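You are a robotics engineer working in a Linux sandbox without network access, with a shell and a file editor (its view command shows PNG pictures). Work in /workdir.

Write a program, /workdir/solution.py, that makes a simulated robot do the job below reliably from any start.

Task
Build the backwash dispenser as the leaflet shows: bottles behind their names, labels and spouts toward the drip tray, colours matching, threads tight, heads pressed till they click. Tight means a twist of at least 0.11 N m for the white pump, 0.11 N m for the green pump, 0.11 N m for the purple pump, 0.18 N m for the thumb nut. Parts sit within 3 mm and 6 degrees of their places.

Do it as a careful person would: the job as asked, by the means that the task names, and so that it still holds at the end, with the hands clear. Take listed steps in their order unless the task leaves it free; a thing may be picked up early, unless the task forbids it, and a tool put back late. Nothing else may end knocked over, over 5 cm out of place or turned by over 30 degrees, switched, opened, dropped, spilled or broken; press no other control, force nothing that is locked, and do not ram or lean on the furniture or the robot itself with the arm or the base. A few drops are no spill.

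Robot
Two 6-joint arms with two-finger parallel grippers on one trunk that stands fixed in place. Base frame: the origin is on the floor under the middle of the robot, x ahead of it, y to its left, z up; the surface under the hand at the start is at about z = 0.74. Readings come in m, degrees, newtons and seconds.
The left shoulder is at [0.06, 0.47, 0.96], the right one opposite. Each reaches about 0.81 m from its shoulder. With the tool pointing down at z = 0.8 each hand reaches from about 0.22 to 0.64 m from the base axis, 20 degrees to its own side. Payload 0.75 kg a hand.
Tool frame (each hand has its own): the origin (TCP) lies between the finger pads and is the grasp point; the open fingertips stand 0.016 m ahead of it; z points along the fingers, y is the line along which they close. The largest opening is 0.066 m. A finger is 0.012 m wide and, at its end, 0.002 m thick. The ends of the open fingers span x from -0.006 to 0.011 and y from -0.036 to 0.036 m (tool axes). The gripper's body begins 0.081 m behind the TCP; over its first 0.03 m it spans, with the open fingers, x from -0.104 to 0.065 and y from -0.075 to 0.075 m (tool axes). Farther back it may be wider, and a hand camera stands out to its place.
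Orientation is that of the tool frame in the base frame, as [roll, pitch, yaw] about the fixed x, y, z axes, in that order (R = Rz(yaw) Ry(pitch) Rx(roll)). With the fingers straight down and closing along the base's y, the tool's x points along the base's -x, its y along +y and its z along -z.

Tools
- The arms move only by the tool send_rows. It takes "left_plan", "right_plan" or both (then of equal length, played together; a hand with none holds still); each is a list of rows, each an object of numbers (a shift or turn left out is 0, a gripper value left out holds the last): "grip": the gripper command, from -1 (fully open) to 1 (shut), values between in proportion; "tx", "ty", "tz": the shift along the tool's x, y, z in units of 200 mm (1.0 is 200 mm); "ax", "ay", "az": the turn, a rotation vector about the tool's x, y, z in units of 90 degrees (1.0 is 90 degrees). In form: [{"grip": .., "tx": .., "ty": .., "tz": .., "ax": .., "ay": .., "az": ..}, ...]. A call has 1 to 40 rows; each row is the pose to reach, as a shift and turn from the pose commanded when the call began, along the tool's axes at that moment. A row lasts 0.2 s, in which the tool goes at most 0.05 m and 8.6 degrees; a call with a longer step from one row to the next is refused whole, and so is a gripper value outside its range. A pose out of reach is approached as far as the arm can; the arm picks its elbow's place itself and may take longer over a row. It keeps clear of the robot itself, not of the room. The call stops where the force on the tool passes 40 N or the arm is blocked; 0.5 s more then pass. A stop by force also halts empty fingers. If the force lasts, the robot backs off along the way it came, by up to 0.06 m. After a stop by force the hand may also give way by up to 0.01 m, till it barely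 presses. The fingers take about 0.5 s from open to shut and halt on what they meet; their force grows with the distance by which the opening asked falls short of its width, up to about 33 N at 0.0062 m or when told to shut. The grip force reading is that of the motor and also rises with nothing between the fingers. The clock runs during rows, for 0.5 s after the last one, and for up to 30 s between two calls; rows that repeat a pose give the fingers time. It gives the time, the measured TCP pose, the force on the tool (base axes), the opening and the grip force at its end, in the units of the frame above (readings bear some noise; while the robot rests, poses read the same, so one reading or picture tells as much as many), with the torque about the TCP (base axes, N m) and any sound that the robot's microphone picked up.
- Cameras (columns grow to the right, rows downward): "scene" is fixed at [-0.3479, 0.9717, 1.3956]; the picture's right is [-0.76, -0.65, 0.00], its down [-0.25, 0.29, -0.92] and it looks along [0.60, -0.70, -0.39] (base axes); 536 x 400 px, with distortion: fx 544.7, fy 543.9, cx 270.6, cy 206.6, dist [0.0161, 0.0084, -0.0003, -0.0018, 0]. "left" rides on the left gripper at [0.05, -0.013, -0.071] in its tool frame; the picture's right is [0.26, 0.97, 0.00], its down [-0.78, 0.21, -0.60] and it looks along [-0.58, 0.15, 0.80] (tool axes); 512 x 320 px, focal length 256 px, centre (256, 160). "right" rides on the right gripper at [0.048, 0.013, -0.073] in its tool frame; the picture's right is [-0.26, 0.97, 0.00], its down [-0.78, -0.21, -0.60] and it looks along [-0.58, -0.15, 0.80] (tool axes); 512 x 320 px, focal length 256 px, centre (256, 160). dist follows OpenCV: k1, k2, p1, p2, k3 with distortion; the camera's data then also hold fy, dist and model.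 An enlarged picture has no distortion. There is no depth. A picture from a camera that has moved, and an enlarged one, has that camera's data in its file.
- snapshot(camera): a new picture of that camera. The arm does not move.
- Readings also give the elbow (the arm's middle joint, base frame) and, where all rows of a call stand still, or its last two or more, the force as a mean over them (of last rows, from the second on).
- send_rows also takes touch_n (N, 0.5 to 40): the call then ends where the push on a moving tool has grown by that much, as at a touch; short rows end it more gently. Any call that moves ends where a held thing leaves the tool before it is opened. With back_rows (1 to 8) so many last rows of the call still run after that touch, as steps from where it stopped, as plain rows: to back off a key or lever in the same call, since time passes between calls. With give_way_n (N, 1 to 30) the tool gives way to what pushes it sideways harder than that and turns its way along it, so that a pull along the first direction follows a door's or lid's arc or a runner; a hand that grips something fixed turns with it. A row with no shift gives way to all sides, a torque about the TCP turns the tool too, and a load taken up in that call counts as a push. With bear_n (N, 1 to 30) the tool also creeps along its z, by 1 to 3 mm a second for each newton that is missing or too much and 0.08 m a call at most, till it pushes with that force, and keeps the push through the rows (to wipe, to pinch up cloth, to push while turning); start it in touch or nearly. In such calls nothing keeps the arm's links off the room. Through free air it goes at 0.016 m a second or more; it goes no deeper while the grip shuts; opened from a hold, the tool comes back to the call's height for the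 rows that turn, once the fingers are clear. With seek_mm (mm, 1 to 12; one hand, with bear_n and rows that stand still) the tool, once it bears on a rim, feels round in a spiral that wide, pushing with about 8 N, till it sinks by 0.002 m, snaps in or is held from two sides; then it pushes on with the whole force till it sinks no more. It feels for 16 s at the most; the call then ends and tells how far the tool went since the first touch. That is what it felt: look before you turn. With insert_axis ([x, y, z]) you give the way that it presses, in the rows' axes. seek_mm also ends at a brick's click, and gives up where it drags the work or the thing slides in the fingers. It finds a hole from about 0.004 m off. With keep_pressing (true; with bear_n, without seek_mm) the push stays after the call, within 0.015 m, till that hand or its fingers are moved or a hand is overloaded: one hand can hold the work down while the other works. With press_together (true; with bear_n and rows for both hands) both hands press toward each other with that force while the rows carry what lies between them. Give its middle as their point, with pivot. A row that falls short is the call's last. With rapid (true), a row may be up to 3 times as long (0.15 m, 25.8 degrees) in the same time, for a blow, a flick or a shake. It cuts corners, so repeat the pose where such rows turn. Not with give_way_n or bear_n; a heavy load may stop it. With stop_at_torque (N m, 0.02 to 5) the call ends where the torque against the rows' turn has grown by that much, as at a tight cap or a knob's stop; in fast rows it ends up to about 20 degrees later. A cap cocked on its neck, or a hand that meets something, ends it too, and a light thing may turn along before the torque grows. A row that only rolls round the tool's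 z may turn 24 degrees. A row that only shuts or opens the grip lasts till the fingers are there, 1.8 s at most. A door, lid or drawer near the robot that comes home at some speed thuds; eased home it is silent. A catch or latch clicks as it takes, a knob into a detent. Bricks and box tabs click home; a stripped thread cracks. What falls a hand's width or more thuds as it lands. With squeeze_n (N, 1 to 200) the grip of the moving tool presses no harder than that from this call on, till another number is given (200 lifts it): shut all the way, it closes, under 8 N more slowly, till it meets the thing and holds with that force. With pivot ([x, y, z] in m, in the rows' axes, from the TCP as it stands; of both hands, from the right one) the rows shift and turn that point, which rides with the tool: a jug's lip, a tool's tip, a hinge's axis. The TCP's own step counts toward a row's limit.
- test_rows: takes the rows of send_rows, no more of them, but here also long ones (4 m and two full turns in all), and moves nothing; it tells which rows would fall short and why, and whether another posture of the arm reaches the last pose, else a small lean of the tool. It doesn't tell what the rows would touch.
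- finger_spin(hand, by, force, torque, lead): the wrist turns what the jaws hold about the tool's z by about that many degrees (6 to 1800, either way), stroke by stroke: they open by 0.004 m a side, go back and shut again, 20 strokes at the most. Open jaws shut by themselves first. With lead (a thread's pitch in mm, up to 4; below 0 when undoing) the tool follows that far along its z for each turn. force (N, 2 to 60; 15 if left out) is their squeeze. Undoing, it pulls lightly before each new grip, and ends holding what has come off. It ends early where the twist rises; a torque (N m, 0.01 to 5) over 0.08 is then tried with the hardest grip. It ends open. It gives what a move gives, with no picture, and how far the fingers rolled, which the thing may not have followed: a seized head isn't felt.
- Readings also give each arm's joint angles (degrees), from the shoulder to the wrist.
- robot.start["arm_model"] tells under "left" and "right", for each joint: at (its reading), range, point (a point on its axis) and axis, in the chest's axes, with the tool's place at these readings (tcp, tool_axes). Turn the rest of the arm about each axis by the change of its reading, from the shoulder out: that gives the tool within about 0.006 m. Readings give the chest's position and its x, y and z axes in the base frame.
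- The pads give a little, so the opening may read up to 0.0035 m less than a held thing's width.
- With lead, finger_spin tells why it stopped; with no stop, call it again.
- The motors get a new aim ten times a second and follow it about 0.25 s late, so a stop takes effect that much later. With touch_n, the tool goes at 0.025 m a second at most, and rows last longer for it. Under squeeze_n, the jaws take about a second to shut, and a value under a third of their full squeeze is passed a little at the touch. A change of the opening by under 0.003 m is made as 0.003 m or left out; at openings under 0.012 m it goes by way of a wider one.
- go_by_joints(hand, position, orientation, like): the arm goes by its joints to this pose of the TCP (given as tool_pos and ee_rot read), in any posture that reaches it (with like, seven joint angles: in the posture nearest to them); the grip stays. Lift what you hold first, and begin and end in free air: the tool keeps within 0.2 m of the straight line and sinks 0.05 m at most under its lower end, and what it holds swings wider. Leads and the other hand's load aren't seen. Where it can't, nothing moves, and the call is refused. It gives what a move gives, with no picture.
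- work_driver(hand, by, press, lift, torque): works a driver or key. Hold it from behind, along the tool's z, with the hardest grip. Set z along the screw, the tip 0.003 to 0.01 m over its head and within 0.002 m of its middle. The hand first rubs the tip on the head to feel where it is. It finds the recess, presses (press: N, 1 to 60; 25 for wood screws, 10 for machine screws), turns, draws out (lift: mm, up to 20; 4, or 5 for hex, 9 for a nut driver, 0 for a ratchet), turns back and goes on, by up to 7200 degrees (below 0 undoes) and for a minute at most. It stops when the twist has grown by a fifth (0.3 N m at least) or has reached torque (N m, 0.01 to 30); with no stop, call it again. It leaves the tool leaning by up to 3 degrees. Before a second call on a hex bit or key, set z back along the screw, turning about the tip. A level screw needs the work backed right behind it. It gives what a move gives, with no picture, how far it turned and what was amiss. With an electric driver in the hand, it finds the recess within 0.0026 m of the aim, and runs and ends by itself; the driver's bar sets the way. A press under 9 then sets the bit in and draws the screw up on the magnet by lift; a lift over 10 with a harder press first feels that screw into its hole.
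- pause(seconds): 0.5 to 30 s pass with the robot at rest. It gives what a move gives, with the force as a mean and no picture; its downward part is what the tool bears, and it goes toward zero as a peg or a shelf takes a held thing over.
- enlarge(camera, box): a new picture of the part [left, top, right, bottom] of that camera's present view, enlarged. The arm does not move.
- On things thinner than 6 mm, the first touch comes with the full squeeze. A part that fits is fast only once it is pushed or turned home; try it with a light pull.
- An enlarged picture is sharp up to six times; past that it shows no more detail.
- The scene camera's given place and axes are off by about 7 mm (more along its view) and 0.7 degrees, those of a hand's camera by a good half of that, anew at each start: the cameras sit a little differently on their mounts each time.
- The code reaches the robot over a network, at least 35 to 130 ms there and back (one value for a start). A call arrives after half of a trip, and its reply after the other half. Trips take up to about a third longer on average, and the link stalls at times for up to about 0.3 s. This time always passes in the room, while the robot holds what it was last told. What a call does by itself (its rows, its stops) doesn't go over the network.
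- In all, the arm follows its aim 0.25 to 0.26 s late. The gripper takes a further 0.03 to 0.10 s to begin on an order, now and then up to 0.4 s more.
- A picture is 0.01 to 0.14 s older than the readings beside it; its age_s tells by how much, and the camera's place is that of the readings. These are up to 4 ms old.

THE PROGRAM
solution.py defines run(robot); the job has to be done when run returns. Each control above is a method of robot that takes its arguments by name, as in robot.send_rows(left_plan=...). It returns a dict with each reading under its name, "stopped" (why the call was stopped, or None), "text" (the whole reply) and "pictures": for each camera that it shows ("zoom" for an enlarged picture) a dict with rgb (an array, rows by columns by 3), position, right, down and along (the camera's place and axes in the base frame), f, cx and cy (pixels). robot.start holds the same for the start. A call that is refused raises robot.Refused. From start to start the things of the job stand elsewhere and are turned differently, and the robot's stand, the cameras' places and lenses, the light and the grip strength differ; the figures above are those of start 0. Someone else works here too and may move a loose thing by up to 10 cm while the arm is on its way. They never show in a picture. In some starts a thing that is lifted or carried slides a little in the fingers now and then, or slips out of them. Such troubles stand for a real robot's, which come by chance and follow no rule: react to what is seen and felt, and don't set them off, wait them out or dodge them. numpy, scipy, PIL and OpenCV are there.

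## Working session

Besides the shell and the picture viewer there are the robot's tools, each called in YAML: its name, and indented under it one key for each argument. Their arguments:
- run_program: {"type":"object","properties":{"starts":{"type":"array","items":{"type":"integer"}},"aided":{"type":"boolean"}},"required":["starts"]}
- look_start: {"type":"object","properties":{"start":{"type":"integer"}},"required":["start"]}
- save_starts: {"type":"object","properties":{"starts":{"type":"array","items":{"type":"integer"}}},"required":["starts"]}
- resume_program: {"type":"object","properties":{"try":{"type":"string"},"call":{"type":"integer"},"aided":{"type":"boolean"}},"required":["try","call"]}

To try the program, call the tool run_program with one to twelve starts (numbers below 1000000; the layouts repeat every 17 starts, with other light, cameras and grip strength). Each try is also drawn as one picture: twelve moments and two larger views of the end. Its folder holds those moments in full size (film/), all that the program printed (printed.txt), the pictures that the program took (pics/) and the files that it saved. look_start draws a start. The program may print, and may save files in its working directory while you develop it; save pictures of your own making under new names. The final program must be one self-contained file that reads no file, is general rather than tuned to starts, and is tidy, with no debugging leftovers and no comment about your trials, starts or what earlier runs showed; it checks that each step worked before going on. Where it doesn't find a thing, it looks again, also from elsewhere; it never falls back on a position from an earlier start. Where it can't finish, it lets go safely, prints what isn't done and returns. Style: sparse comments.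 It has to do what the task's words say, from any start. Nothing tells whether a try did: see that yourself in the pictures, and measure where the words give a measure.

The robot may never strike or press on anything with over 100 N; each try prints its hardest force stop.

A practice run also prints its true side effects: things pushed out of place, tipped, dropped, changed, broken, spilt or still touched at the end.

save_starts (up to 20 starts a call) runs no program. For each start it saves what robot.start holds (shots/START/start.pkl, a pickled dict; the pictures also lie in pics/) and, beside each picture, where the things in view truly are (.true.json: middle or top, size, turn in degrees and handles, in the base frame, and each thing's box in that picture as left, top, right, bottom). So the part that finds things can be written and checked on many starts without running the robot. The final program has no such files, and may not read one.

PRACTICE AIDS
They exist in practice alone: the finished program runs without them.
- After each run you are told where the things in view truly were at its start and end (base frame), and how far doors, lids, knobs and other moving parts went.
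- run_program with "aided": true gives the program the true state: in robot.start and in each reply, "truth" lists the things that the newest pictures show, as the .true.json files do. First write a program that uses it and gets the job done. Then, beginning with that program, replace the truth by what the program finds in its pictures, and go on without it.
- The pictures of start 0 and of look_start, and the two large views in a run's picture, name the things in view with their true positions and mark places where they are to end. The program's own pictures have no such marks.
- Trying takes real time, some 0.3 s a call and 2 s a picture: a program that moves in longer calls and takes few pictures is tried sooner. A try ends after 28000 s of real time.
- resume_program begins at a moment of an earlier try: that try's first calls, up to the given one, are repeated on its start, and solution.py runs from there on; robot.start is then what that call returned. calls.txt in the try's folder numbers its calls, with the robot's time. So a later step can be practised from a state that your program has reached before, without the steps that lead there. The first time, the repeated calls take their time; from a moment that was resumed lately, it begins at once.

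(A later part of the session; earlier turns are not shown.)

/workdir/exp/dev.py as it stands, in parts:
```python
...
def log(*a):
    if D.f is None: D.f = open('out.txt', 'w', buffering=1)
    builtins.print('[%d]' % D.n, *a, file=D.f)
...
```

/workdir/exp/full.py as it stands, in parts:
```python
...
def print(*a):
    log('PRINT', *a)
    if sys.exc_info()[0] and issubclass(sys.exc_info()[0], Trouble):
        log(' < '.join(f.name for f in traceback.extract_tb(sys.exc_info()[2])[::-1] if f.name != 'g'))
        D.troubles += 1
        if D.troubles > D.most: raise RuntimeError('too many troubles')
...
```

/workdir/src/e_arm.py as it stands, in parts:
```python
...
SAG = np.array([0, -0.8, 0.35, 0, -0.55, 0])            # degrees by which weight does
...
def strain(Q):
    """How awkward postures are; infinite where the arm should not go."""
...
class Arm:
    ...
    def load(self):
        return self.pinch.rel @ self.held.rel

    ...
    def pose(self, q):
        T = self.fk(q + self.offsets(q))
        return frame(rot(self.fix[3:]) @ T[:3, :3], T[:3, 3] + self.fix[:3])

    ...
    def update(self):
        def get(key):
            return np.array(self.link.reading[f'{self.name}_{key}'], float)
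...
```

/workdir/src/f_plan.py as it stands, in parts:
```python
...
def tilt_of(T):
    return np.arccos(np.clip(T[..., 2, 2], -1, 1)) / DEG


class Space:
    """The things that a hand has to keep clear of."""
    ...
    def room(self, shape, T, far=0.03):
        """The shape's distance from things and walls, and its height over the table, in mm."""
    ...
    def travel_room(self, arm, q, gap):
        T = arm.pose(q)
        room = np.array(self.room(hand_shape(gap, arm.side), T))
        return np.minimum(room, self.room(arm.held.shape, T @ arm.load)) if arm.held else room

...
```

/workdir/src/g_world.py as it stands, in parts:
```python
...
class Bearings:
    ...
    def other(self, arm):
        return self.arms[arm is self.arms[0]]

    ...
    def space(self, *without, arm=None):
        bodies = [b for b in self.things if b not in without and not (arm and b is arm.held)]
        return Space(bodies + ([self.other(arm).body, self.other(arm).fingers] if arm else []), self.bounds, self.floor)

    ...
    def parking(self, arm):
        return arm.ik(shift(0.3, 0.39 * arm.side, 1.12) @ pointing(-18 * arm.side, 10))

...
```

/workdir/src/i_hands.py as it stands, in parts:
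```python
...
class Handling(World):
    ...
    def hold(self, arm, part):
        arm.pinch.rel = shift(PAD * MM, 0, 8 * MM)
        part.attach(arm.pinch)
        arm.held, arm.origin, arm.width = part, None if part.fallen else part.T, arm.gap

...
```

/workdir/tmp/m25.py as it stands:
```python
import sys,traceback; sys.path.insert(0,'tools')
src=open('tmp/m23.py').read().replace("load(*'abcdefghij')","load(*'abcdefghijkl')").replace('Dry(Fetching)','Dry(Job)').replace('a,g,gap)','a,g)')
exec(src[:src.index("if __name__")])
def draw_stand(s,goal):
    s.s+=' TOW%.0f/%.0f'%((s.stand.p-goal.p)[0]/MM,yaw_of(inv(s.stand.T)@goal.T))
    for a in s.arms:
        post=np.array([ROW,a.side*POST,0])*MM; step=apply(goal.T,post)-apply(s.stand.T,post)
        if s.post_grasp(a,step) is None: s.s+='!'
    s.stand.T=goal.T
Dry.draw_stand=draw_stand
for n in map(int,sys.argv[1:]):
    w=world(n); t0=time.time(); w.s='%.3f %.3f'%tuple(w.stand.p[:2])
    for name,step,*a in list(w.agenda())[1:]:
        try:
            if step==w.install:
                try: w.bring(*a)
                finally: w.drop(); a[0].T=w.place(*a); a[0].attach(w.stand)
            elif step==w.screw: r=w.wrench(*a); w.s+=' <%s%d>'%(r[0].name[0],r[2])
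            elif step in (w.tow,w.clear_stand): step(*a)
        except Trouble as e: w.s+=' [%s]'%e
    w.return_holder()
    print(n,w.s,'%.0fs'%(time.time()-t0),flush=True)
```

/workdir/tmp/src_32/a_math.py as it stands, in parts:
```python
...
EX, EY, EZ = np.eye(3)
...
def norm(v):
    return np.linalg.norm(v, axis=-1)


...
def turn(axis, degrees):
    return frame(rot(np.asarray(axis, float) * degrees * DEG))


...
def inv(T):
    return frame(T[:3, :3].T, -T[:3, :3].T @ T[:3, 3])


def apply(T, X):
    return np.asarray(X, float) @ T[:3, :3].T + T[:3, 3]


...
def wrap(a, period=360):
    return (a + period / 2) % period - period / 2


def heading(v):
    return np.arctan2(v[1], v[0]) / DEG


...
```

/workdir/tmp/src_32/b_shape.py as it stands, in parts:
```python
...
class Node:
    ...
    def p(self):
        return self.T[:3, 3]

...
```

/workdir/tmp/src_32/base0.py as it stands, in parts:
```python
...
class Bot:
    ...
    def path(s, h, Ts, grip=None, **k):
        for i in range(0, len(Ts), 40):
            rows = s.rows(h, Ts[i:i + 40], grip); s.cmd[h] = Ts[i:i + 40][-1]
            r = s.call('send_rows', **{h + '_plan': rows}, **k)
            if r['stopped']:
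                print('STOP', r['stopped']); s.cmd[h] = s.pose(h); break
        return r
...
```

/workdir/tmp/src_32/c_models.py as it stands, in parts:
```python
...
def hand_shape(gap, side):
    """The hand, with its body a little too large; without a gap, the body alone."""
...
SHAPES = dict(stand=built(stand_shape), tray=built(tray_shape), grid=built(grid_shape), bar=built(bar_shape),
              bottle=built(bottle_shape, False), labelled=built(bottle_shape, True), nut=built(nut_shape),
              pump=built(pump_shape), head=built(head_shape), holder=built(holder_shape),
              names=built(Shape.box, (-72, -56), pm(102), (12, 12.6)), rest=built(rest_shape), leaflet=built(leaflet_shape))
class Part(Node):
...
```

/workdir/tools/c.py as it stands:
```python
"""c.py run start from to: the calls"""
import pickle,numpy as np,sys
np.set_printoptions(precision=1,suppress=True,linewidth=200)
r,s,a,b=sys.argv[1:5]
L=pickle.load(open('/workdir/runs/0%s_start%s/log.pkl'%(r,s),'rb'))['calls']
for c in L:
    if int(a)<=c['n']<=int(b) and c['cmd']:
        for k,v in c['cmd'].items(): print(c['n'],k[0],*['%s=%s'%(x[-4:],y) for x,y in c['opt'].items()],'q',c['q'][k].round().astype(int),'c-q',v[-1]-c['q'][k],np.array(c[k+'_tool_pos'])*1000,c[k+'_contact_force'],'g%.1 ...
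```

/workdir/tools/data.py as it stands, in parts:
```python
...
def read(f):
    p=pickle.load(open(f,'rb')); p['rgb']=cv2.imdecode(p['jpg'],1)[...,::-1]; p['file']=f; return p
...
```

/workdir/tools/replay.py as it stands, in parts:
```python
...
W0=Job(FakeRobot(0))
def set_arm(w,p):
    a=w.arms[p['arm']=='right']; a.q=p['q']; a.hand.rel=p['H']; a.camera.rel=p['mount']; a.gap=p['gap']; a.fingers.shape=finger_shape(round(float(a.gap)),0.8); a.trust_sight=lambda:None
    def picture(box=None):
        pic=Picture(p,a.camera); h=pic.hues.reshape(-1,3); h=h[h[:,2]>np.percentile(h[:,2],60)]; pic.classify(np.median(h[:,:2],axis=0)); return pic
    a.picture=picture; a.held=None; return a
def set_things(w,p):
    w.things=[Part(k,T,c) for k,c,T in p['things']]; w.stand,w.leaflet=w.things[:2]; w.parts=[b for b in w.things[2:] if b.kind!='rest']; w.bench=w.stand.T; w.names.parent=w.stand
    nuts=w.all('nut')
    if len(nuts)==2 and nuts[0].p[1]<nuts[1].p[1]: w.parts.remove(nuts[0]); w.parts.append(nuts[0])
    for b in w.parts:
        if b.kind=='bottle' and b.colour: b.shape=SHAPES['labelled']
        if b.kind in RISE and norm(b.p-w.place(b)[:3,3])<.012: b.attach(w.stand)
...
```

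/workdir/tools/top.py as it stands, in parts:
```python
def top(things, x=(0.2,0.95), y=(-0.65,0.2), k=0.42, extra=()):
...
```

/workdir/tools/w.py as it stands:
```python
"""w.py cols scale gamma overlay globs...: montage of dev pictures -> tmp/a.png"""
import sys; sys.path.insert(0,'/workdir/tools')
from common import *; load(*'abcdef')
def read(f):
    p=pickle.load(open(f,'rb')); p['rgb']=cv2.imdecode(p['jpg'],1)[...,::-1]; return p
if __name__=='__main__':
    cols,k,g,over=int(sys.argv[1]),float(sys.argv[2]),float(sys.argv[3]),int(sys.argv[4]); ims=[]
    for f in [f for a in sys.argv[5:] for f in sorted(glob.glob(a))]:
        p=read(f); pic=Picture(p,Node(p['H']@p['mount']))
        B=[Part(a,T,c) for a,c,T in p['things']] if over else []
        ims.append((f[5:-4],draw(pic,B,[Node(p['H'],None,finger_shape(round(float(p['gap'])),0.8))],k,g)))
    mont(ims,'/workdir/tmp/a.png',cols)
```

View /workdir/tmp/a.png

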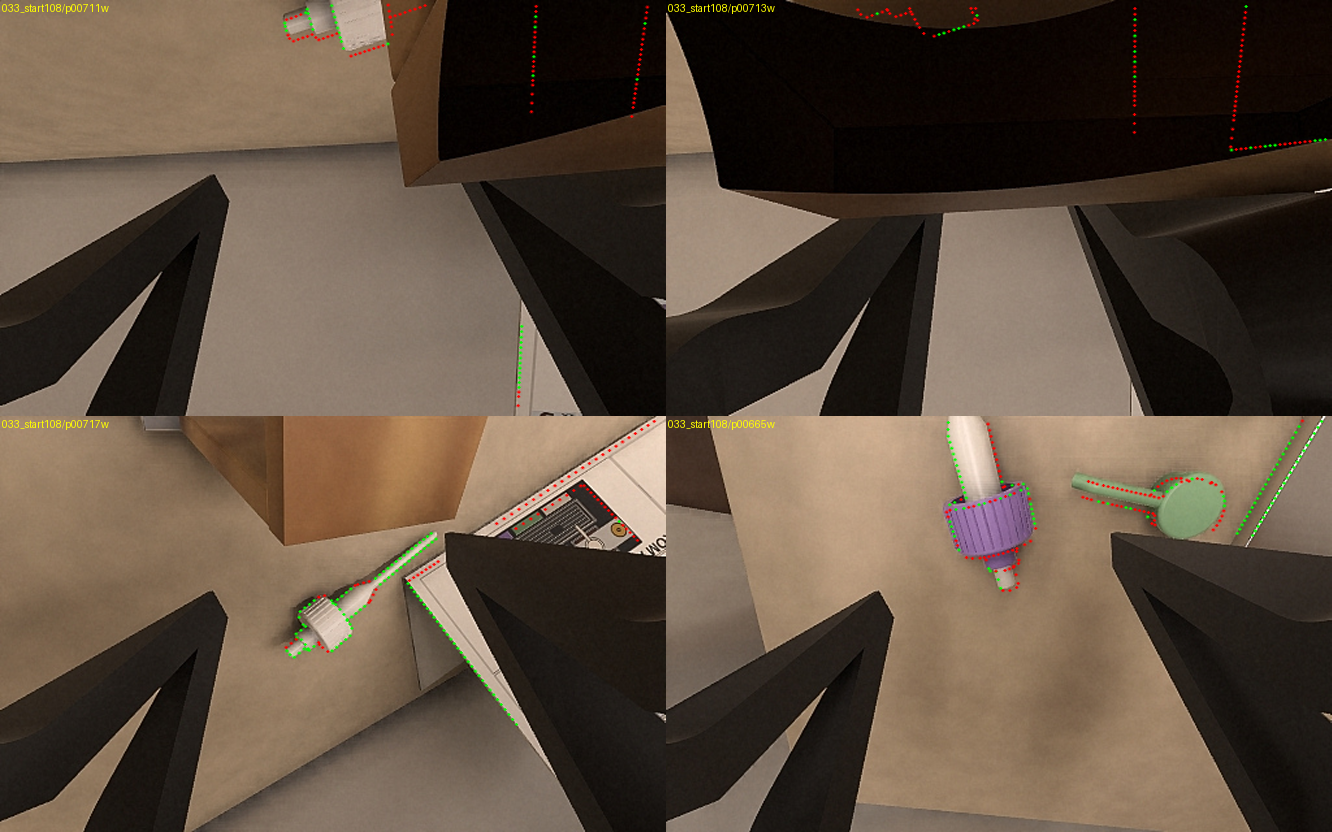

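```bash
cd /workdir && ls runs/033_start108/film/ runs/033_start108/pics | head -30; python -c "
import pickle
L=pickle.load(open('runs/033_start108/log.pkl','rb'))['truth']
for k,v in L.items(): print(k,v['centre'],v.get('size'))
"; ls runs | tr '\n' ' '
```

```text
runs/033_start108/film/:
00_0s.png
01_55s.png
02_124s.png
03_196s.png
04_314s.png
05_480s.png
06_743s.png
07_923s.png
08_1141s.png
09_1403s.png
10_1737s.png
11_2042s.png

runs/033_start108/pics:
000_left.json
000_left.png
000_right.json
000_right.png
000_scene.json
000_scene.png
006_left.json
006_left.png
008_left.json
008_left.png
010_left.json
010_left.png
013_left.json
013_left.png
014_zoom.json
shampoo refill bottle [0.517, 0.035, 0.814] [0.052, 0.052, 0.124]
conditioner refill bottle [0.52, -0.035, 0.814] [0.052, 0.052, 0.124]
toner refill bottle [0.522, -0.105, 0.814] [0.052, 0.052, 0.124]
locking bar [0.52, -0.035, 0.852] [0.288, 0.042, 0.008]
drip tray [0.459, -0.037, 0.761] [0.21, 0.046, 0.018]
drip grid [0.459, -0.037, 0.771] [0.202, 0.038, 0.03]
white pump [0.295, -0.072, 0.755] [0.034, 0.034, 0.139]
white pump head [0.35, -0.366, 0.749] [0.026, 0.059, 0.019]
green pump [0.533, -0.205, 0.762] [0.034, 0.034, 0.139]
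green pump head [0.379, -0.469, 0.749] [0.026, 0.059, 0.019]
purple pump [0.316, 0.036, 0.755] [0.034, 0.034, 0.139]
purple pump head [0.302, -0.245, 0.749] [0.026, 0.059, 0.019]
thumb nut 12 [0.284, -0.423, 0.749] [0.027, 0.027, 0.017]
thumb nut 13 [0.368, -0.08, 0.749] [0.027, 0.027, 0.017]
dispenser stand [0.484, -0.035, 0.804] [0.292, 0.152, 0.128]
pump holder [0.558, -0.233, 0.796] [0.19, 0.07, 0.113]
bar rest [0.523, 0.305, 0.747] [0.21, 0.06, 0.014]
leaflet [0.765, 0.059, 0.873] [0.42, 0.193, 0.265]
thumb nut 18 [0.284, -0.422, 0.797] [0.027, 0.027, 0.017]
thumb nut 19 [0.334, 0.004, 0.795] [0.027, 0.027, 0.017]
thumb nut 20 [0.334, 0.003, 0.749] [0.027, 0.027, 0.017]
thumb nut 21 [0.517, 0.093, 0.864] [0.027, 0.027, 0.017]
thumb nut 22 [0.368, -0.082, 0.796] [0.027, 0.027, 0.017]
thumb nut 23 [0.523, -0.163, 0.864] [0.027, 0.027, 0.017]
002_start0 003_start0 004_start2 005_start2 005_start5 005_start9 006_start0 006_start1 006_start12 006_start13 006_start15 006_start16 006_start6 006_start7 007_start2 008_start2 009_start16 010_start6 011_start6 012_start17 012_start18 012_start19 012_start20 012_start21 012_start22 012_start24 012_start25 012_start26 012_start27 012_start28 012_start29 013_start30 013_start31 013_start32 013_start33 014_start34 014_start35 014_start36 014_start37 014_start39 014_start42 015_start35 015_start36 016_start34 017_start35 017_start37 018_start34 018_start35 018_start36 018_start37 018_start38 018_start39 019_start35 019_start37 019_start39 020_start35 020_start37 021_start35 021_start36 021_start37 021_start38 022_start36 023_start34 023_start36 023_start38 023_start39 024_start35 024_start37 024_start39 025_start36 025_start37 026_start39 027_start39 028_start35 029_start51 029_start56 029_start57 029_start61 030_start51 030_start56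 030_start57 030_start61 031_start68 031_start69 031_start72 031_start76 031_start78 031_start79 031_start81 031_start82 032_start100 032_start101 032_start86 032_start87 032_start89 032_start94 032_start95 032_start97 032_start99 033_start103 033_start104 033_start105 033_start108 033_start109 033_start114 033_start115 033_start116 033_start118 
```

View /workdir/runs/033_start108/film.png

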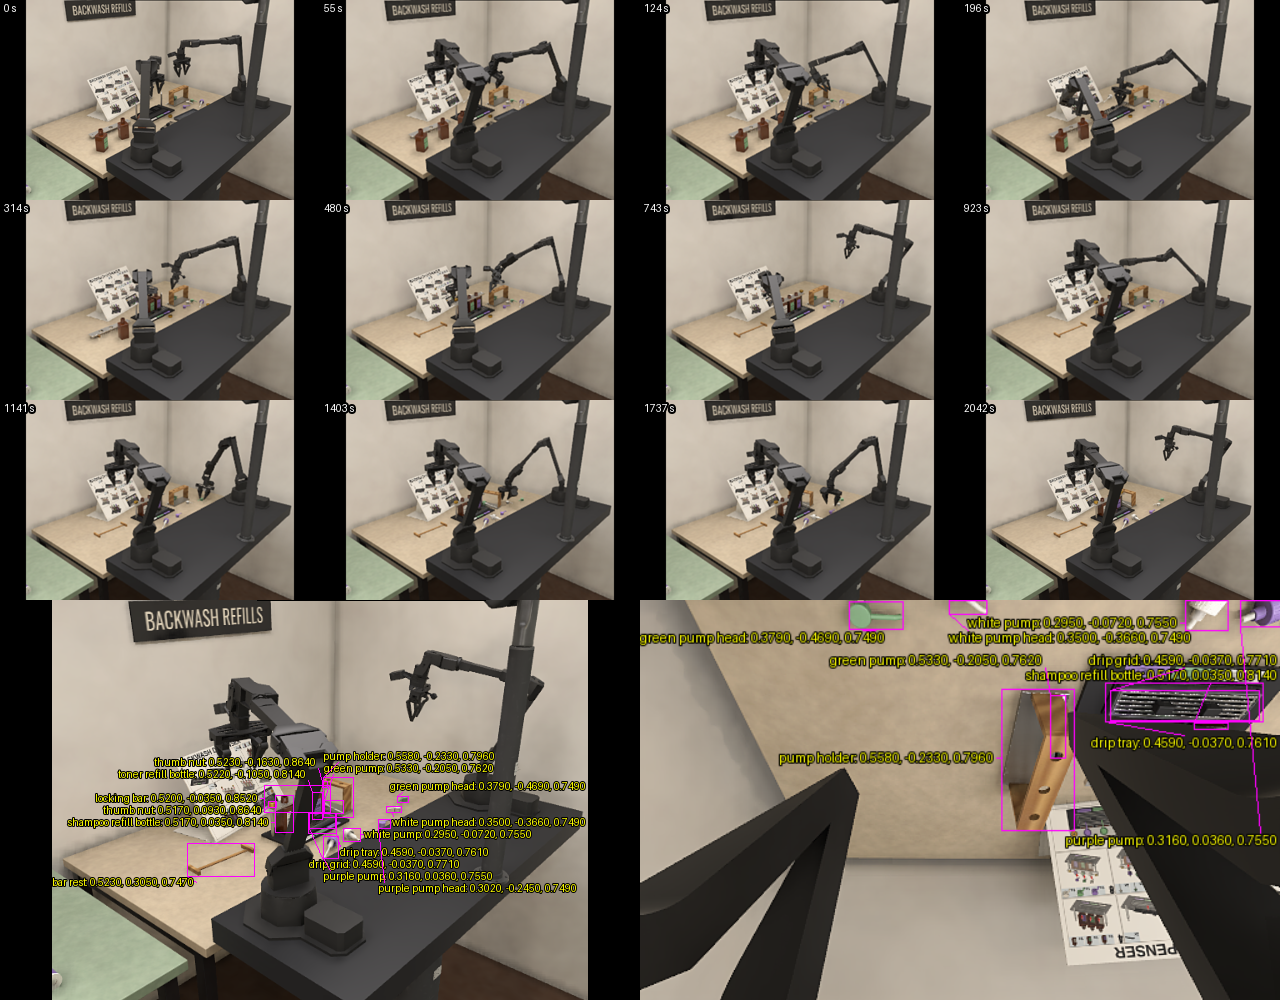

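```bash
cd /workdir && cat > tools/tr.py <<'E'
"""tr.py run start name [from to]: changes of a thing's truth over the pictures"""
import pickle,glob,sys,numpy as np
r,s,name=sys.argv[1:4]; a,b=(map(int,sys.argv[4:6]) if len(sys.argv)>4 else (0,1e9)); last=None; ln=0
for f in sorted(glob.glob('/workdir/runs/0%s_start%s/p?????w.pkl'%(r,s))):
    n=int(f[-10:-5])
    if not a<=n<=b: continue
    for t in pickle.load(open(f,'rb'))['truth'] or []:
        if t['name']==name:
            v=np.r_[t['centre'],t['yaw']/1000]
            if last is None or np.abs(v-last).max()>0.0025: print('%d..%d'%(ln,n),t['centre'],t['yaw'],t['tilt']); last=v
            ln=n
E
python tools/tr.py 33 108 'pump holder'; python tools/c.py 33 108 705 716; python tools/tr.py 33 108 'green pump' | head
```

```text
0..5 [0.497, -0.334, 0.796] -89.0 0
704..711 [0.527, -0.224, 0.799] -5.0 4
711..713 [0.539, -0.22, 0.796] -1.0 0
713..717 [0.5, -0.246, 0.796] -11.0 0
717..720 [0.507, -0.242, 0.796] -9.0 0
720..722 [0.511, -0.229, 0.796] -1.0 0
725..727 [0.503, -0.253, 0.796] -13.0 0
727..730 [0.508, -0.25, 0.796] -11.0 0
730..732 [0.534, -0.241, 0.796] -9.0 0
732..740 [0.55, -0.234, 0.796] -10.0 0
740..744 [0.555, -0.225, 0.796] -5.0 0
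755..757 [0.551, -0.224, 0.796] -4.0 0
757..761 [0.53, -0.223, 0.796] -3.0 0
785..792 [0.538, -0.216, 0.796] 4.0 0
792..795 [0.544, -0.217, 0.796] 8.0 0
795..797 [0.55, -0.22, 0.796] 6.0 0
797..801 [0.518, -0.226, 0.796] 7.0 0
809..811 [0.521, -0.235, 0.796] 2.0 0
811..815 [0.476, -0.236, 0.796] 5.0 0
815..817 [0.473, -0.235, 0.796] 6.0 0
823..825 [0.492, -0.238, 0.799] 13.0 2
825..831 [0.496, -0.238, 0.796] 13.0 0
842..850 [0.515, -0.231, 0.796] 14.0 0
855..859 [0.521, -0.229, 0.796] 14.0 0
895..899 [0.545, -0.222, 0.796] 13.0 0
899..901 [0.563, -0.217, 0.796] 13.0 0
901..908 [0.574, -0.213, 0.796] 12.0 0
1052..1054 [0.574, -0.216, 0.796] 12.0 0
705 r plan=15 q [-13  23 123  25  44  57] c-q [-0.3 -0.3 -0.2  0.1 -0.1 -0.5] [ 380.9 -486.9  772.5] [-2.0, 1.8, -0.2] g24.4  
706 r plan=6 q [-14  24 123  26  42  55] c-q [-0.1  0.4  0.2  0.4 -0.9 -0.4] [ 385.  -488.6  765.7] [-4.7, -0.7, 10.7] g24.4  
707 r plan=2 ze_n=200 q [-14  25 123  25  43  55] c-q [-0.2  0.3  0.3  0.5 -1.4 -0.6] [ 384.1 -488.   766.1] [-1.1, -0.1, 1.1] g34.2  
708 r plan=8 q [-15  17 121  22  51  60] c-q [-0.5 -1.4 -0.1  0.  -0.1 -0.1] [ 384.8 -495.2  815.7] [-0.5, 0.2, -2.9] g34.2  
709 r plan=1 ze_n=200 q [-15  17 121  21  51  60] c-q [-0.2 -1.5  0.2  0.1 -0.7  0. ] [ 385.1 -495.8  816.6] [-0.8, 0.1, -1.5] g66.1  
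710 r plan=18 q [ 23  46  70 -33  28  36] c-q [ 2.1  1.4  1.2 -0.7 -0.2 -0. ] [ 680.5 -263.8  844.1] [-1.8, -5.9, 15.8] g65.0  
712 r plan=9 q [ 24  50  64 -30  27  33] c-q [-0.5  3.6  0.3  0.4  0.4 -0.6] [ 691.1 -234.8  841.2] [4.1, 1.9, 0.9] g32.2 9 (right hand): the force on the tool passed its limit  
714 r plan=6 q [ 24  46  71 -32  27  36] c-q [-0.1  0.2  1.2  0.2  0.2 -0.8] [ 670.3 -246.9  841. ] [7.8, 4.1, 6.1] g32.2  
715 r plan=1 ze_n=200 q [ 24  46  71 -32  27  36] c-q [ 0.6 -1.1  0.7 -0.7 -0.7  0.4] [ 672.1 -254.4  842.1] [5.6, 1.2, 6.5] g65.8  
716 r plan=9 q [10 47 62 31 63 -9] c-q [-0.4 -1.5 -0.3  2.  -0.7 -1.2] [ 615.1 -278.1  851.3] [-2.0, -0.4, 0.2] g66.1  
0..5 [0.533, -0.289, 0.759] 87.0 76
704..711 [0.51, -0.19, 0.763] 145.0 83
711..713 [0.521, -0.187, 0.765] 176.0 88
713..717 [0.489, -0.21, 0.765] 165.0 88
717..720 [0.494, -0.207, 0.765] 168.0 88
720..722 [0.493, -0.196, 0.765] 175.0 88
725..727 [0.492, -0.216, 0.765] 164.0 88
727..730 [0.496, -0.214, 0.765] 166.0 88
730..732 [0.521, -0.205, 0.765] 167.0 88
732..740 [0.538, -0.198, 0.765] 166.0 88
```

```bash
cd /workdir && cat tools/common.py && cat > tools/path.py <<'E'
"""path.py run start call: the hand's room along a call's rows, by the things known at the last picture before it"""
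import sys; sys.path.insert(0,'/workdir/tools')
from common import *; load(*'abcdef')
r,s,n=sys.argv[1:4]; n=int(n); d='/workdir/runs/0%s_start%s/'%(r,s)
L=pickle.load(open(d+'log.pkl','rb'))['calls']; c=[c for c in L if c['n']==n][0]
f=[f for f in sorted(glob.glob(d+'p?????w.pkl')) if int(f[-10:-5])>n][0]; p=pickle.load(open(f,'rb'))
S=pickle.load(open([f for f in sorted(glob.glob(d+'state*.pkl')) if int(f[-9:-4])<=n][-1],'rb'))
for name,Q in c['cmd'].items():
    a=Arm.__new__(Arm); vars(a).update(S['arms'][name=='right'][2]); a.fix=np.zeros(6)
    for q in Q:
        T=a.pose(q-SAG); rooms=[(Space([Part(k,X,col)],(-9,9)).room(hand_shape(66,a.side),T,0.1)[0],k) for k,col,X in p['things'] if k!='rest']
        print(q.round(),(T[:3,3]*1000).round(),'%.0f %s'%min(rooms))
print([(k,X[:3,3].round(3)) for k,col,X in p['things'] if k=='holder'])
E
python tools/path.py 33 108 710; grep -n "def hand_shape" -A28 src/c_models.py
```

```text
import pickle, glob, sys, os, time
sys.path.insert(0,'/workdir/tools')
from pm import mont
def load(*names):
    g = sys._getframe(1).f_globals
    for n in names:
        for f in sorted(glob.glob('/workdir/src/%s_*.py' % n)):
            exec(compile(open(f).read(), f, 'exec'), g)
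    exec(compile(open('/workdir/tools/viz.py').read(), 'viz', 'exec'), g)
[-14.  16. 120.  20.  50.  59.] [ 397. -500.  817.] 40 head
[-12.  17. 118.  18.  49.  58.] [ 410. -499.  814.] 38 head
[-10.  19. 115.  14.  48.  57.] [ 429. -497.  811.] 34 head
[ -7.  21. 112.  11.  46.  55.] [ 450. -492.  808.] 24 holder
[ -5.  23. 109.   8.  45.  54.] [ 470. -485.  806.] 13 holder
[ -2.  25. 106.   4.  43.  52.] [ 491. -477.  804.] 1 holder
[  0.  27. 102.   1.  42.  51.] [ 512. -466.  803.] -4 holder
[ 3. 29. 99. -3. 41. 50.] [ 532. -453.  802.] 4 holder
[ 5. 31. 96. -6. 39. 48.] [ 552. -438.  802.] 5 holder
[ 8. 33. 93. -9. 38. 47.] [ 571. -420.  802.] 0 holder
[ 10.  35.  90. -13.  36.  45.] [ 590. -401.  803.] -4 holder
[ 12.  37.  87. -16.  35.  44.] [ 606. -379.  804.] -3 holder
[ 15.  40.  84. -20.  34.  42.] [ 622. -355.  805.] 6 holder
[ 17.  42.  80. -23.  32.  41.] [ 635. -329.  807.] 16 holder
[ 20.  44.  77. -27.  31.  39.] [ 647. -301.  809.] 25 holder
[ 22.  46.  74. -30.  30.  38.] [ 657. -272.  812.] 24 bar
[ 24.  47.  72. -32.  29.  37.] [ 662. -250.  814.] 18 bar
[ 25.  48.  71. -34.  28.  36.] [ 664. -239.  815.] 17 nut
[('holder', array([ 0.5 , -0.33,  0.74]))]
160:def hand_shape(gap, side):
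161-    """The hand, with its body a little too large; without a gap, the body alone."""
162-    s = Shape()
163-    s.hulls = [] if gap is None else list(finger_shape(gap).hulls)
164-    s.box(pm(23), pm(77), (-103, -73))
165-    s.hull([(x, y, z) for y in pm(24) for x, z in ((-30, -150), (-30, -103), (-97, -84), (-107, -100), (-107, -140))])
166-    s.hull([(x, y, z) for y in pm(14, -14 * side) for x, z in ((20, -78), (51, -67), (67, -79), (57, -94), (20, -94))])
167-    s.box(pm(35), pm(36), (-235, -100))
168-    return s.done()
169-
170-
171-SHAPES = dict(stand=built(stand_shape), tray=built(tray_shape), grid=built(grid_shape), bar=built(bar_shape),
172-              bottle=built(bottle_shape, False), labelled=built(bottle_shape, True), nut=built(nut_shape),
173-              pump=built(pump_shape), head=built(head_shape), holder=built(holder_shape),
174-              names=built(Shape.box, (-72, -56), pm(102), (12, 12.6)), rest=built(rest_shape), leaflet=built(leaflet_shape))
175-
176-
177-class Part(Node):
178-    def __init__(self, kind, T, colour=None):
179-        super().__init__(T, None, SHAPES[kind])
180-        self.kind, self.colour = kind, colour
181-        self.faces = {0, 1, 2, 3}       # where a bottle's label may be
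182-        self.fallen = False             # whether it may lie any way up, and on other things
183-
184-    def __repr__(self):
185-        return f'{self.colour} {self.kind}' if self.colour else self.kind
```

```bash
cd /workdir && python tools/w.py 2 1.3 1 1 'runs/033_start108/p0070[24]w.pkl' 'runs/033_start116/p0056[7]w.pkl' 'runs/033_start116/p00571w.pkl'; python - <<'E'
import pickle
for f in ['runs/033_start108/p00702w.pkl','runs/033_start108/p00704w.pkl','runs/033_start116/p00567w.pkl','runs/033_start116/p00571w.pkl']:
    p=pickle.load(open(f,'rb')); print(f,p['H'][:3,3].round(4),[(t['name'],t['centre'],t['tilt']) for t in p['truth'] if t['name'] in('green pump head','thumb nut')][:2], p['held'] and p['things'][p['held']][2][:3,3].round(4))
E
```

```text
runs/033_start108/p00702w.pkl [ 0.4314 -0.4114  0.8123] [('green pump head', [0.411, -0.412, 0.8], 0), ('thumb nut', [0.517, 0.093, 0.864], 0)] [ 0.4284 -0.4113  0.7906]
runs/033_start108/p00704w.pkl [ 0.3868 -0.4847  0.8089] [('green pump head', [0.386, -0.469, 0.798], 1), ('thumb nut', [0.517, 0.093, 0.864], 0)] [ 0.3868 -0.4829  0.7866]
runs/033_start116/p00567w.pkl [ 0.376  -0.3792  0.7779] [('green pump head', [0.577, -0.374, 0.749], 0), ('thumb nut', [0.392, -0.392, 0.748], 0)] None
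runs/033_start116/p00571w.pkl [ 0.3914 -0.3867  0.8087] [('green pump head', [0.577, -0.374, 0.749], 0), ('thumb nut', [0.395, -0.392, 0.8], 0)] [ 0.3944 -0.3929  0.7906]
```

View /workdir/tmp/a.png

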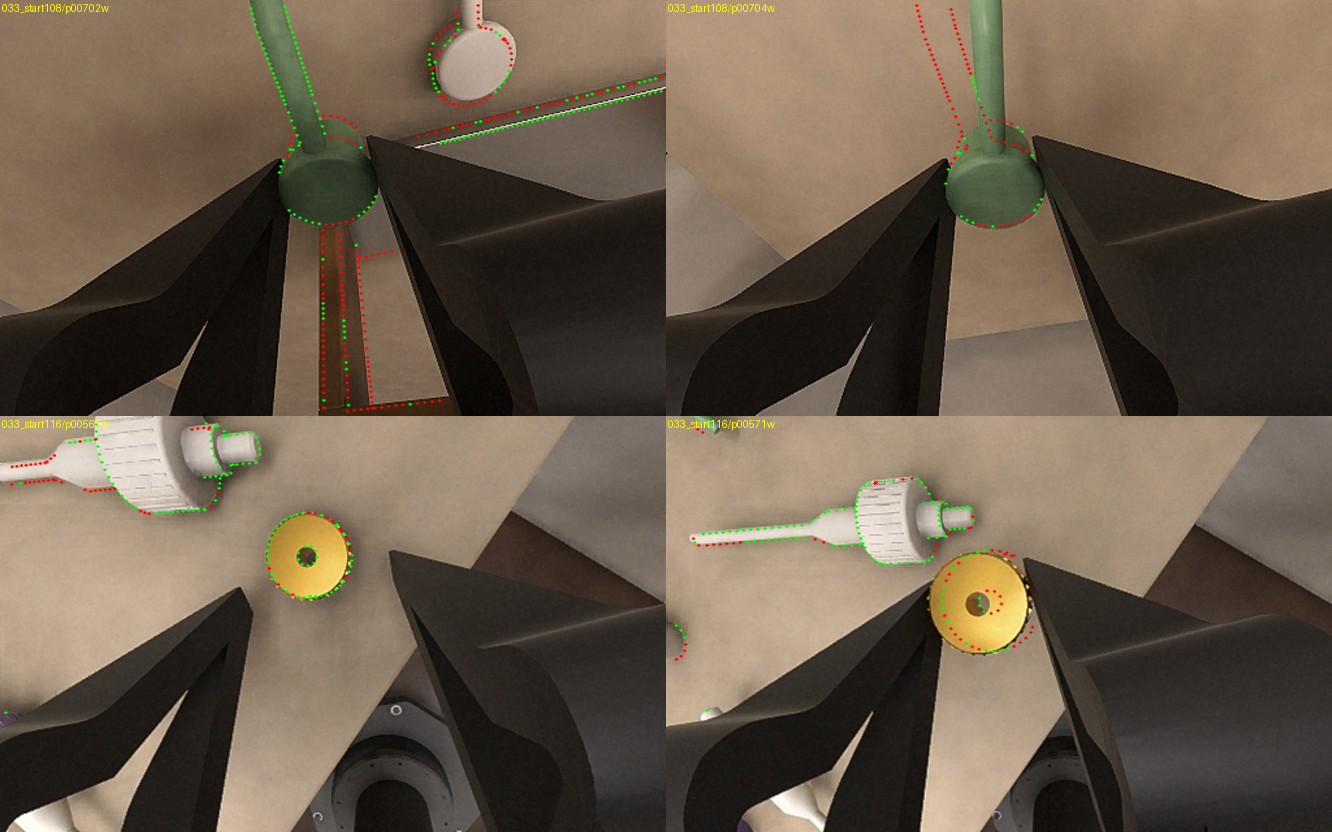

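```bash
cd /workdir && grep -n "^def sweep" -A40 src/d_fit.py; cat > tmp/m36.py <<'E'
# in-hand changes by truth: yaw of the held part relative to the hand, between successive own pictures
import sys; sys.path.insert(0,'/workdir/tools')
from common import *; load(*'abcdef')
def kind_of(name):
    for k in ('holder', 'head', 'pump', 'stand', 'bottle', 'tray', 'grid', 'nut'):
        if k in name: return k
    return 'bar' if name == 'locking bar' else None
tot={}
for d in sorted(glob.glob('runs/03[123]_*')):
    last={}
    for f in sorted(glob.glob(d+'/p?????w.pkl')):
        p=pickle.load(open(f,'rb'))
        if not p['held']: last.pop(p['arm'],None); continue
        k,c,T=p['things'][p['held']]
        ts=[t for t in p['truth'] or [] if kind_of(t['name'])==k]
        if not ts: continue
        t=min(ts,key=lambda t:norm(t['centre']-apply(T,SHAPES[k].middle)))
        now=(p['held'],p['H'],t,f[-10:-5]); a=last.get(p['arm']); last[p['arm']]=now
        if a and a[0]==now[0]:
            M=p['H']@inv(a[1]); dy=wrap(t['yaw']-a[2]['yaw']-heading(M[:3,:3]@apply(turn(EZ,a[2]['yaw']),EX))+a[2]['yaw'])
            tot[k]=tot.get(k,0)+1
            if t['tilt']<20 and a[2]['tilt']<20 and (abs(dy)>4 or abs(t['tilt']-a[2]['tilt'])>6): print(d[5:],a[3],now[3],k,'dyaw %.0f tilt'%dy,a[2]['tilt'],t['tilt'],'lean %.0f'%(180-tilt_of(p['H'])),(p['H'][:3,:3].T@(t['centre']-apply(M,a[2]['centre']))*1000).round())
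print(tot)
E
python tmp/m36.py
```

```text
251:def sweep(pics, body, poses, shifts, others, keep=4, grain=1.2):
252-    """Tries each pose with each shift against the edges in several pictures; gives the best."""
253-    home, found = body.rel, []
254-    for body.T in poses:
255-        total, mass = np.zeros(len(shifts)), 1.0
256-        for pic in pics:
257-            level = level_for(pic, body.middle, grain)
258-            local, n, pol, weight, _ = outline(pic, body, others, 4.0 * level, -8 * level)
259-            if len(local) > 5:
260-                maps, u = edge_maps(pic, level), pic.project(apply(body.T, local) + shifts[:, None])
261-                x, y = np.clip((u + 0.5) // level, 0, np.array(maps.shape[:0:-1]) - 1).astype(int).transpose(2, 0, 1)
262-                total += np.where(pic.inside(u), maps[layers(n, pol), y, x], 0.4) @ balanced(weight, n)
263-                mass += weight.sum()
264-        found += [(total[k] / mass, shift(*shifts[k]) @ body.T) for k in np.argsort(-total)[:12]]
265-    body.rel = home
266-    return [T for _, T in distinct(found, body.shape, 3 * grain, keep)]
267-
268-
269-def search(pic, body, poses, reach, others=(), grain=2.0, keep=4, on_table=True):
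270-    """Slides the body's outline, in each pose, over the picture; gives the best poses with their scores."""
271-    home, found, middle = body.rel, [], apply(poses[0], body.shape.middle)
272-    level = level_for(pic, middle, grain)
273-    R = int(reach * MM * pic.f / max(pic.local(middle)[2], 0.03) / level) + 1
274-    maps, painted = edge_maps(pic, level), pic.tints is not None and len(body.tints)
275-    if painted:
276-        tints, layer = np.unique(body.tints, return_inverse=True)
277-        maps = np.r_[maps, [cv2.resize(np.float32(pic.tints & t > 0), maps.shape[:0:-1], interpolation=cv2.INTER_AREA)
278-                            for t in tints]]
279-    maps = np.pad(maps, ((0, 0), (2 * R + 2,) * 2, (2 * R + 2,) * 2), constant_values=0.25)
280-    for T in poses:
281-        body.T = T
282-        local, n, pol, weight, _ = outline(pic, body, others, 4.0 * level, -R * level)
283-        if len(local) < 6:
284-            continue
285-        k, weight = layers(n, pol), balanced(weight, n)
286-        if painted:
287-            on = pic.inside(pic.project(apply(T, body.shape.spots)), -R * level)
288-            local, k = np.r_[local, body.shape.spots[on]], np.r_[k, 24 + layer[on]]
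289-            weight = np.r_[weight, np.full(on.sum(), 0.4 * weight.sum() / len(on))]
290-        u = np.round((pic.project(apply(T, local)) + 0.5) / level - 0.5).astype(int) + R + 2
291-        total = np.zeros((2 * R + 1,) * 2, np.float32)
031_start68 00580 00603 nut dyaw -6 tilt 1 0 lean 24 [ 2.  1. -1.]
031_start68 01437 01440 head dyaw -0 tilt 0 8 lean 14 [4. 3. 2.]
031_start69 00527 00530 nut dyaw 0 tilt 0 7 lean 22 [-2. -1. -1.]
031_start81 00464 00486 nut dyaw 4 tilt 1 0 lean 14 [1. 0. 1.]
032_start100 01340 01342 head dyaw -0 tilt 0 9 lean 9 [ 0. -0. -0.]
032_start86 00479 00481 nut dyaw -4 tilt 0 11 lean 35 [-1. -3.  1.]
032_start86 00485 00489 nut dyaw 0 tilt 11 1 lean 45 [2. 1. 1.]
032_start87 00541 00543 nut dyaw 1 tilt 0 10 lean 28 [2. 6. 2.]
032_start87 00547 00551 nut dyaw -1 tilt 10 2 lean 36 [ 1. -1.  2.]
032_start89 01385 01387 head dyaw 4 tilt 5 1 lean 29 [ 2. -1. -0.]
032_start94 00243 00245 bottle dyaw -0 tilt 0 9 lean 51 [-2.  0. -2.]
032_start94 00249 00253 bottle dyaw 0 tilt 9 1 lean 60 [1. 0. 1.]
032_start94 00477 00481 nut dyaw -1 tilt 1 13 lean 28 [ 3.  1. -0.]
032_start94 00481 00507 nut dyaw -1 tilt 13 0 lean 10 [-1. -0.  0.]
032_start94 00525 00527 nut dyaw 1 tilt 0 8 lean 30 [-1. -2. -0.]
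032_start95 00471 00475 nut dyaw -1 tilt 9 0 lean 25 [ 1. -0. -0.]
032_start95 00515 00517 nut dyaw -0 tilt 0 9 lean 28 [-0.  2. -1.]
032_start97 00418 00421 bottle dyaw 0 tilt 0 10 lean 35 [ 3. -0.  2.]
032_start97 00421 00424 bottle dyaw 0 tilt 10 1 lean 44 [-3.  0. -3.]
032_start97 00437 00440 bottle dyaw 1 tilt 0 10 lean 35 [ 3. -1.  2.]
032_start97 00440 00443 bottle dyaw 1 tilt 10 1 lean 45 [-3.  0. -2.]
032_start97 00456 00459 bottle dyaw 0 tilt 0 10 lean 35 [ 3. -0.  3.]
032_start97 00459 00462 bottle dyaw -0 tilt 10 1 lean 44 [-3.  1. -3.]
032_start97 00475 00478 bottle dyaw -0 tilt 0 10 lean 35 [ 3. -0.  3.]
032_start97 00478 00481 bottle dyaw 2 tilt 10 1 lean 44 [-3. -0. -3.]
032_start99 00599 00623 nut dyaw 5 tilt 1 0 lean 28 [ 0.  1. -2.]
032_start99 01486 01490 head dyaw 1 tilt 7 0 lean 21 [-0.  1.  0.]
033_start103 01576 01578 head dyaw -0 tilt 1 8 lean 15 [ 0. -2.  1.]
033_start103 01586 01618 head dyaw 0 tilt 9 1 lean 21 [-0.  1. -1.]
033_start104 00470 00474 nut dyaw -0 tilt 4 11 lean 33 [ 0. -0.  3.]
033_start104 00474 00503 nut dyaw -4 tilt 11 0 lean 21 [-0.  1. -3.]
033_start104 00521 00523 nut dyaw 1 tilt 0 11 lean 27 [ 1.  4. -3.]
033_start104 00527 00531 nut dyaw 0 tilt 11 0 lean 38 [-1.  1. -1.]
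033_start105 00398 00423 bottle dyaw 6 tilt 1 5 lean 44 [ 0. -3. -2.]
033_start108 00702 00704 head dyaw -13 tilt 0 1 lean 6 [-5.  0. -0.]
033_start109 00550 00554 nut dyaw 1 tilt 6 16 lean 38 [ 2. -2. -0.]
033_start109 00554 00579 nut dyaw -0 tilt 16 0 lean 20 [1. 1. 1.]
033_start115 00647 00649 nut dyaw 0 tilt 0 7 lean 30 [ 1. -1. -2.]
033_start118 00227 00253 bottle dyaw -4 tilt 0 1 lean 36 [-3. -0.  1.]
{'pump': 404, 'tray': 104, 'grid': 127, 'bottle': 343, 'bar': 94, 'nut': 193, 'head': 244}
```

```bash
cd /workdir && cat tools/replay.py tmp/m28.py tmp/m35.py; cat tools/dry.sh; cat tools/ed.py
```

```text
"""exec: replays logged sight() calls"""
import sys,re; sys.path.insert(0,'/workdir/tools')
from common import *; load(*'abcdefghijkl'); exec(open('/workdir/tools/data.py').read())
def sights(dirs):
    for d in dirs:
        kind=None
        for l in open(d+'/out.txt'):
            m=re.match(r'\[(\d+)\] (sight|plan ==== (?:white |green |purple )?(\w+))',l)
            if m and m[3]: kind=m[3]
            elif m: yield d,int(m[1]),kind
W0=Job(FakeRobot(0))
def set_arm(w,p):
    a=w.arms[p['arm']=='right']; a.q=p['q']; a.hand.rel=p['H']; a.camera.rel=p['mount']; a.gap=p['gap']; a.fingers.shape=finger_shape(round(float(a.gap)),0.8); a.trust_sight=lambda:None
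    def picture(box=None):
        pic=Picture(p,a.camera); h=pic.hues.reshape(-1,3); h=h[h[:,2]>np.percentile(h[:,2],60)]; pic.classify(np.median(h[:,:2],axis=0)); return pic
    a.picture=picture; a.held=None; return a
def set_things(w,p):
    w.things=[Part(k,T,c) for k,c,T in p['things']]; w.stand,w.leaflet=w.things[:2]; w.parts=[b for b in w.things[2:] if b.kind!='rest']; w.bench=w.stand.T; w.names.parent=w.stand
    nuts=w.all('nut')
    if len(nuts)==2 and nuts[0].p[1]<nuts[1].p[1]: w.parts.remove(nuts[0]); w.parts.append(nuts[0])
    for b in w.parts:
        if b.kind=='bottle' and b.colour: b.shape=SHAPES['labelled']
        if b.kind in RISE and norm(b.p-w.place(b)[:3,3])<.012: b.attach(w.stand)
def stage_sight(d,n,kind):
    w=W0; z=glob.glob(d+'/p%05dz.pkl'%n); k=n-len(z); own,obs=read(d+'/p%05dw.pkl'%k),read(d+'/p%05dw.pkl'%(k-1))
    arm,other=set_arm(w,own),set_arm(w,obs); set_things(w,own); Z=[read(f) for f in z]
    other.enlarge=lambda *a:[Picture(p,other.camera) for p in Z]
    if own['held']:
        part=w.things[own['held']]; w.hold(arm,part)
    else: part=min(w.all(kind),key=lambda b:norm(b.middle-apply(arm.hand.T,(0,0,.06))))
    if part.kind=='nut' and norm((part.p-w.place(part)[:3,3])[:2])>.1: b=w.all('nut')[0]; w.parts.remove(b); w.parts.append(b)
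    goal=min(w.goals(part),key=lambda T:norm(rvec(inv(T)@part.T)))
    truth=[t for p in [own,obs]+Z for t in p['truth'] or []]
    return w,arm,part,w.seat(part,goal),truth
def error(w,part,truth):
    T=[t for t in truth if kind_of(t['name'])==part.kind and part.colour in (None,colour_of(t['name']))]; S=[t for t in truth if 'stand' in t['name']]
    if not T or not S: return None
    t=min(T,key=lambda t:norm(t['centre']-part.middle)); P=frame(w.stand.T,(*S[0]['centre'][:2],TABLE))@inv(w.stand.T)@part.T
    return np.r_[(apply(P,part.shape.middle)-t['centre'])/MM,tilt_of(P)-t['tilt']]
exec(open('tools/replay.py').read())
A=sys.argv[1:]; out=[]; t0=time.time(); rng=np.random.default_rng(1); noise=float(A[1])
for i,(d,n,kind) in enumerate(sights(sorted(glob.glob(A[0])))):
    if len(A)>2 and kind not in A[2:]: continue
    w,arm,part,seat,truth=stage_sight(d,n,kind)
    if arm.held: arm.pinch.rel=arm.pinch.rel@untwist(noise*rng.normal(0,1,6)*margins((3,.3,3),(.5,5,.5)))
    e0=error(w,part,truth); s=w.sight(arm,part,seat); e=error(w,part,truth)
    if e is not None: out.append((d[5:],n,kind,bool(arm.held),s,e0,e))
for kind in RISE:
    E=np.array([o[6] for o in out if o[2]==kind])
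    if len(E): bad=(np.abs(E)>(2.2,2.5,2.2,2.5)).any(1); print(kind,len(E),'bad',bad.sum(),'mean',E[~bad].mean(0),'sd',E[~bad].std(0),'score %.2f'%np.median([o[4] for o in out if o[2]==kind]))
B=[o for o in out if (np.abs(o[6])>(2.2,2.5,2.2,2.5)).any()]
for o in B[::max(1,len(B)//12)]: print(*o[:4],'%.2f'%o[4],o[5].round(1),o[6].round(1))
print('%.2f s each'%((time.time()-t0)/len(out)))
exec(open('/workdir/tools/replay.py').read())
for d in sys.argv[1:]:
    F=sorted(glob.glob(d+'/p*w.pkl')); P=[pickle.load(open(f,'rb')) for f in F]; out=[]
    for f,a,b in zip(F,P,P[1:]):
        if a['held'] and a['held']==b['held'] and a['arm']==b['arm'] and norm(a['H'][:3,3]-b['H'][:3,3])>.07:
            w=W0; arm=set_arm(w,a); set_things(w,a); w.floor=TABLE; w.bounds=(-.6,.75); o=w.other(arm); o.q=w.parking(o); o.hand.rel=o.fk(o.q)
            arm.errors=np.r_[arm.ik(a['H'])-a['q'],0,0,0]; part=w.things[a['held']]; w.hold(arm,part)
            t=time.time()
            try: way=w.space(arm=arm).route(arm,arm.joints(b['H']),round(float(arm.gap)),w.inland)
            except Trouble as e: out.append('%s %s FAIL'%(f[-10:-5],part.kind)); continue
            T=np.array([arm.pose(p+(q-p)*s)@arm.load for p,q in zip([arm.q]+way,way) for s in np.linspace(0,1,8)]); M=T[:,:3,:3]@part.shape.middle+T[:,:3,3]
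            dl=norm(np.diff(M,axis=0)); out.append('%s %.0f:%.0f t%.0f e%.0f %.0fs'%(part.kind[:2],(M[:,2].max()-TABLE)/MM,(M[1:,2]@dl/dl.sum()-TABLE)/MM,tilt_of(T).max(),w.inland(M).min()/MM,time.time()-t))
    print(d,' | '.join(out))
cd /workdir; export OMP_NUM_THREADS=1 OPENBLAS_NUM_THREADS=1
(python tmp/m25.py 0 2 4 6 8 10 12 14 16 > tmp/o1.txt 2>&1 & python tmp/m25.py 1 3 5 7 9 11 13 15 > tmp/o2.txt 2>&1; wait); grep -h "^[0-9]" tmp/o1.txt tmp/o2.txt | sort -n; grep -v "^[0-9]" tmp/o1.txt | tail -5;  grep -v "^[0-9]" tmp/o2.txt | tail -5
def ed(f, *pairs):
    import glob
    f, = glob.glob('/workdir/src/%s_*.py' % f) if len(f) == 1 else ['/workdir/' + f]
    s = open(f).read()
    for a, b in zip(pairs[::2], pairs[1::2]):
        if isinstance(a, tuple):
            i = s.index(a[0]); j = s.index(a[1], i + 1) if a[1] else len(s); assert s.count(a[0]) == 1, a
            s = s[:i] + b + s[j:]
        else:
            assert s.count(a) == 1, (s.count(a), a)
            s = s.replace(a, b)
    open(f, 'w').write(s)
```

```bash
cd /workdir && cat >> tools/replay.py <<'E'
def world_at(run,start,n):
    """the world as at a wide picture"""
    d='/workdir/runs/%03d_start%d/'%(run,start); w=W0; p=read(d+'p%05dw.pkl'%n)
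    S=pickle.load(open([f for f in sorted(glob.glob(d+'state*.pkl')) if int(f[-9:-4])<=n][-1],'rb'))
    for a,(_,mount,v) in zip(w.arms,S['arms']): a.errors,a.view,a.camera.rel,a.fix=v['errors'],v['view'],mount,np.zeros(6)
    arm=set_arm(w,p); set_things(w,p); vars(w).update(S['world']); o=w.other(arm); o.q=w.parking(o); o.hand.rel=o.pose(o.q); o.held=None; w.parked=[o]
    if p['held']: w.hold(arm,w.things[p['held']])
    return w,arm
E
cat > tmp/m37.py <<'E'
exec(open('/workdir/tools/replay.py').read()); exec(open('/workdir/tools/top.py').read())
w,arm=world_at(33,114,1082); sp=w.space(arm=arm)
print(arm.q,strain(arm.q),sp.travel_room(arm,arm.q,19),w.bounds)
for b in w.things:
    if b is not arm.held:
        r=Space([b],(-9,9)).travel_room(arm,arm.q,19)
        if r[0]<30: print(b,r)
top(w.things+[arm.fingers,arm.body])
E
cat tools/top.py | head -20; python tmp/m37.py
```

```text
def top(things, x=(0.2,0.95), y=(-0.65,0.2), k=0.42, extra=()):
    im=np.full((int((x[1]-x[0])*1000*k),int((y[1]-y[0])*1000*k),3),235,np.uint8)
    px=lambda X:np.c_[(y[1]-X[:,1])*1000*k,(x[1]-X[:,0])*1000*k]
    for r in (.6,.7):
        for s in(1,-1): cv2.circle(im,tuple(px(np.array([[.06,.47*s]]))[0].astype(int).tolist()),int(r*1000*k),(190,190,255),1)
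    H=[(apply(b.T,h),b) for b in list(things)+list(extra) for h in b.shape.hulls]
    for X,b in sorted(H,key=lambda h:h[0][:,2].max()):
        kind=getattr(b,'kind','')
        c=dict(white=(255,255,255),green=(60,180,60),purple=(160,90,220)).get(b.colour) or dict(nut=(220,170,0),holder=(190,130,60),leaflet=(200,200,200),stand=(90,90,90),tray=(40,40,40)).get(kind,(120,120,160))
        P=cv2.convexHull((px(X)*8).astype(np.int32))
        if kind and not(kind=='holder' and X[:,2].min()>.8): cv2.fillConvexPoly(im,P,c,cv2.LINE_AA,3)
        cv2.polylines(im,[P],True,(0,0,0) if kind else (255,0,0),1,cv2.LINE_AA,3)
    return im
[15.27 61.84 44.43  5.72 29.01 -7.79] 2.54241923839953 [ 8.95 43.22] (np.float64(-0.5268900186111793), np.float64(0.7852915417580167))
holder [ 8.95 43.22]
```

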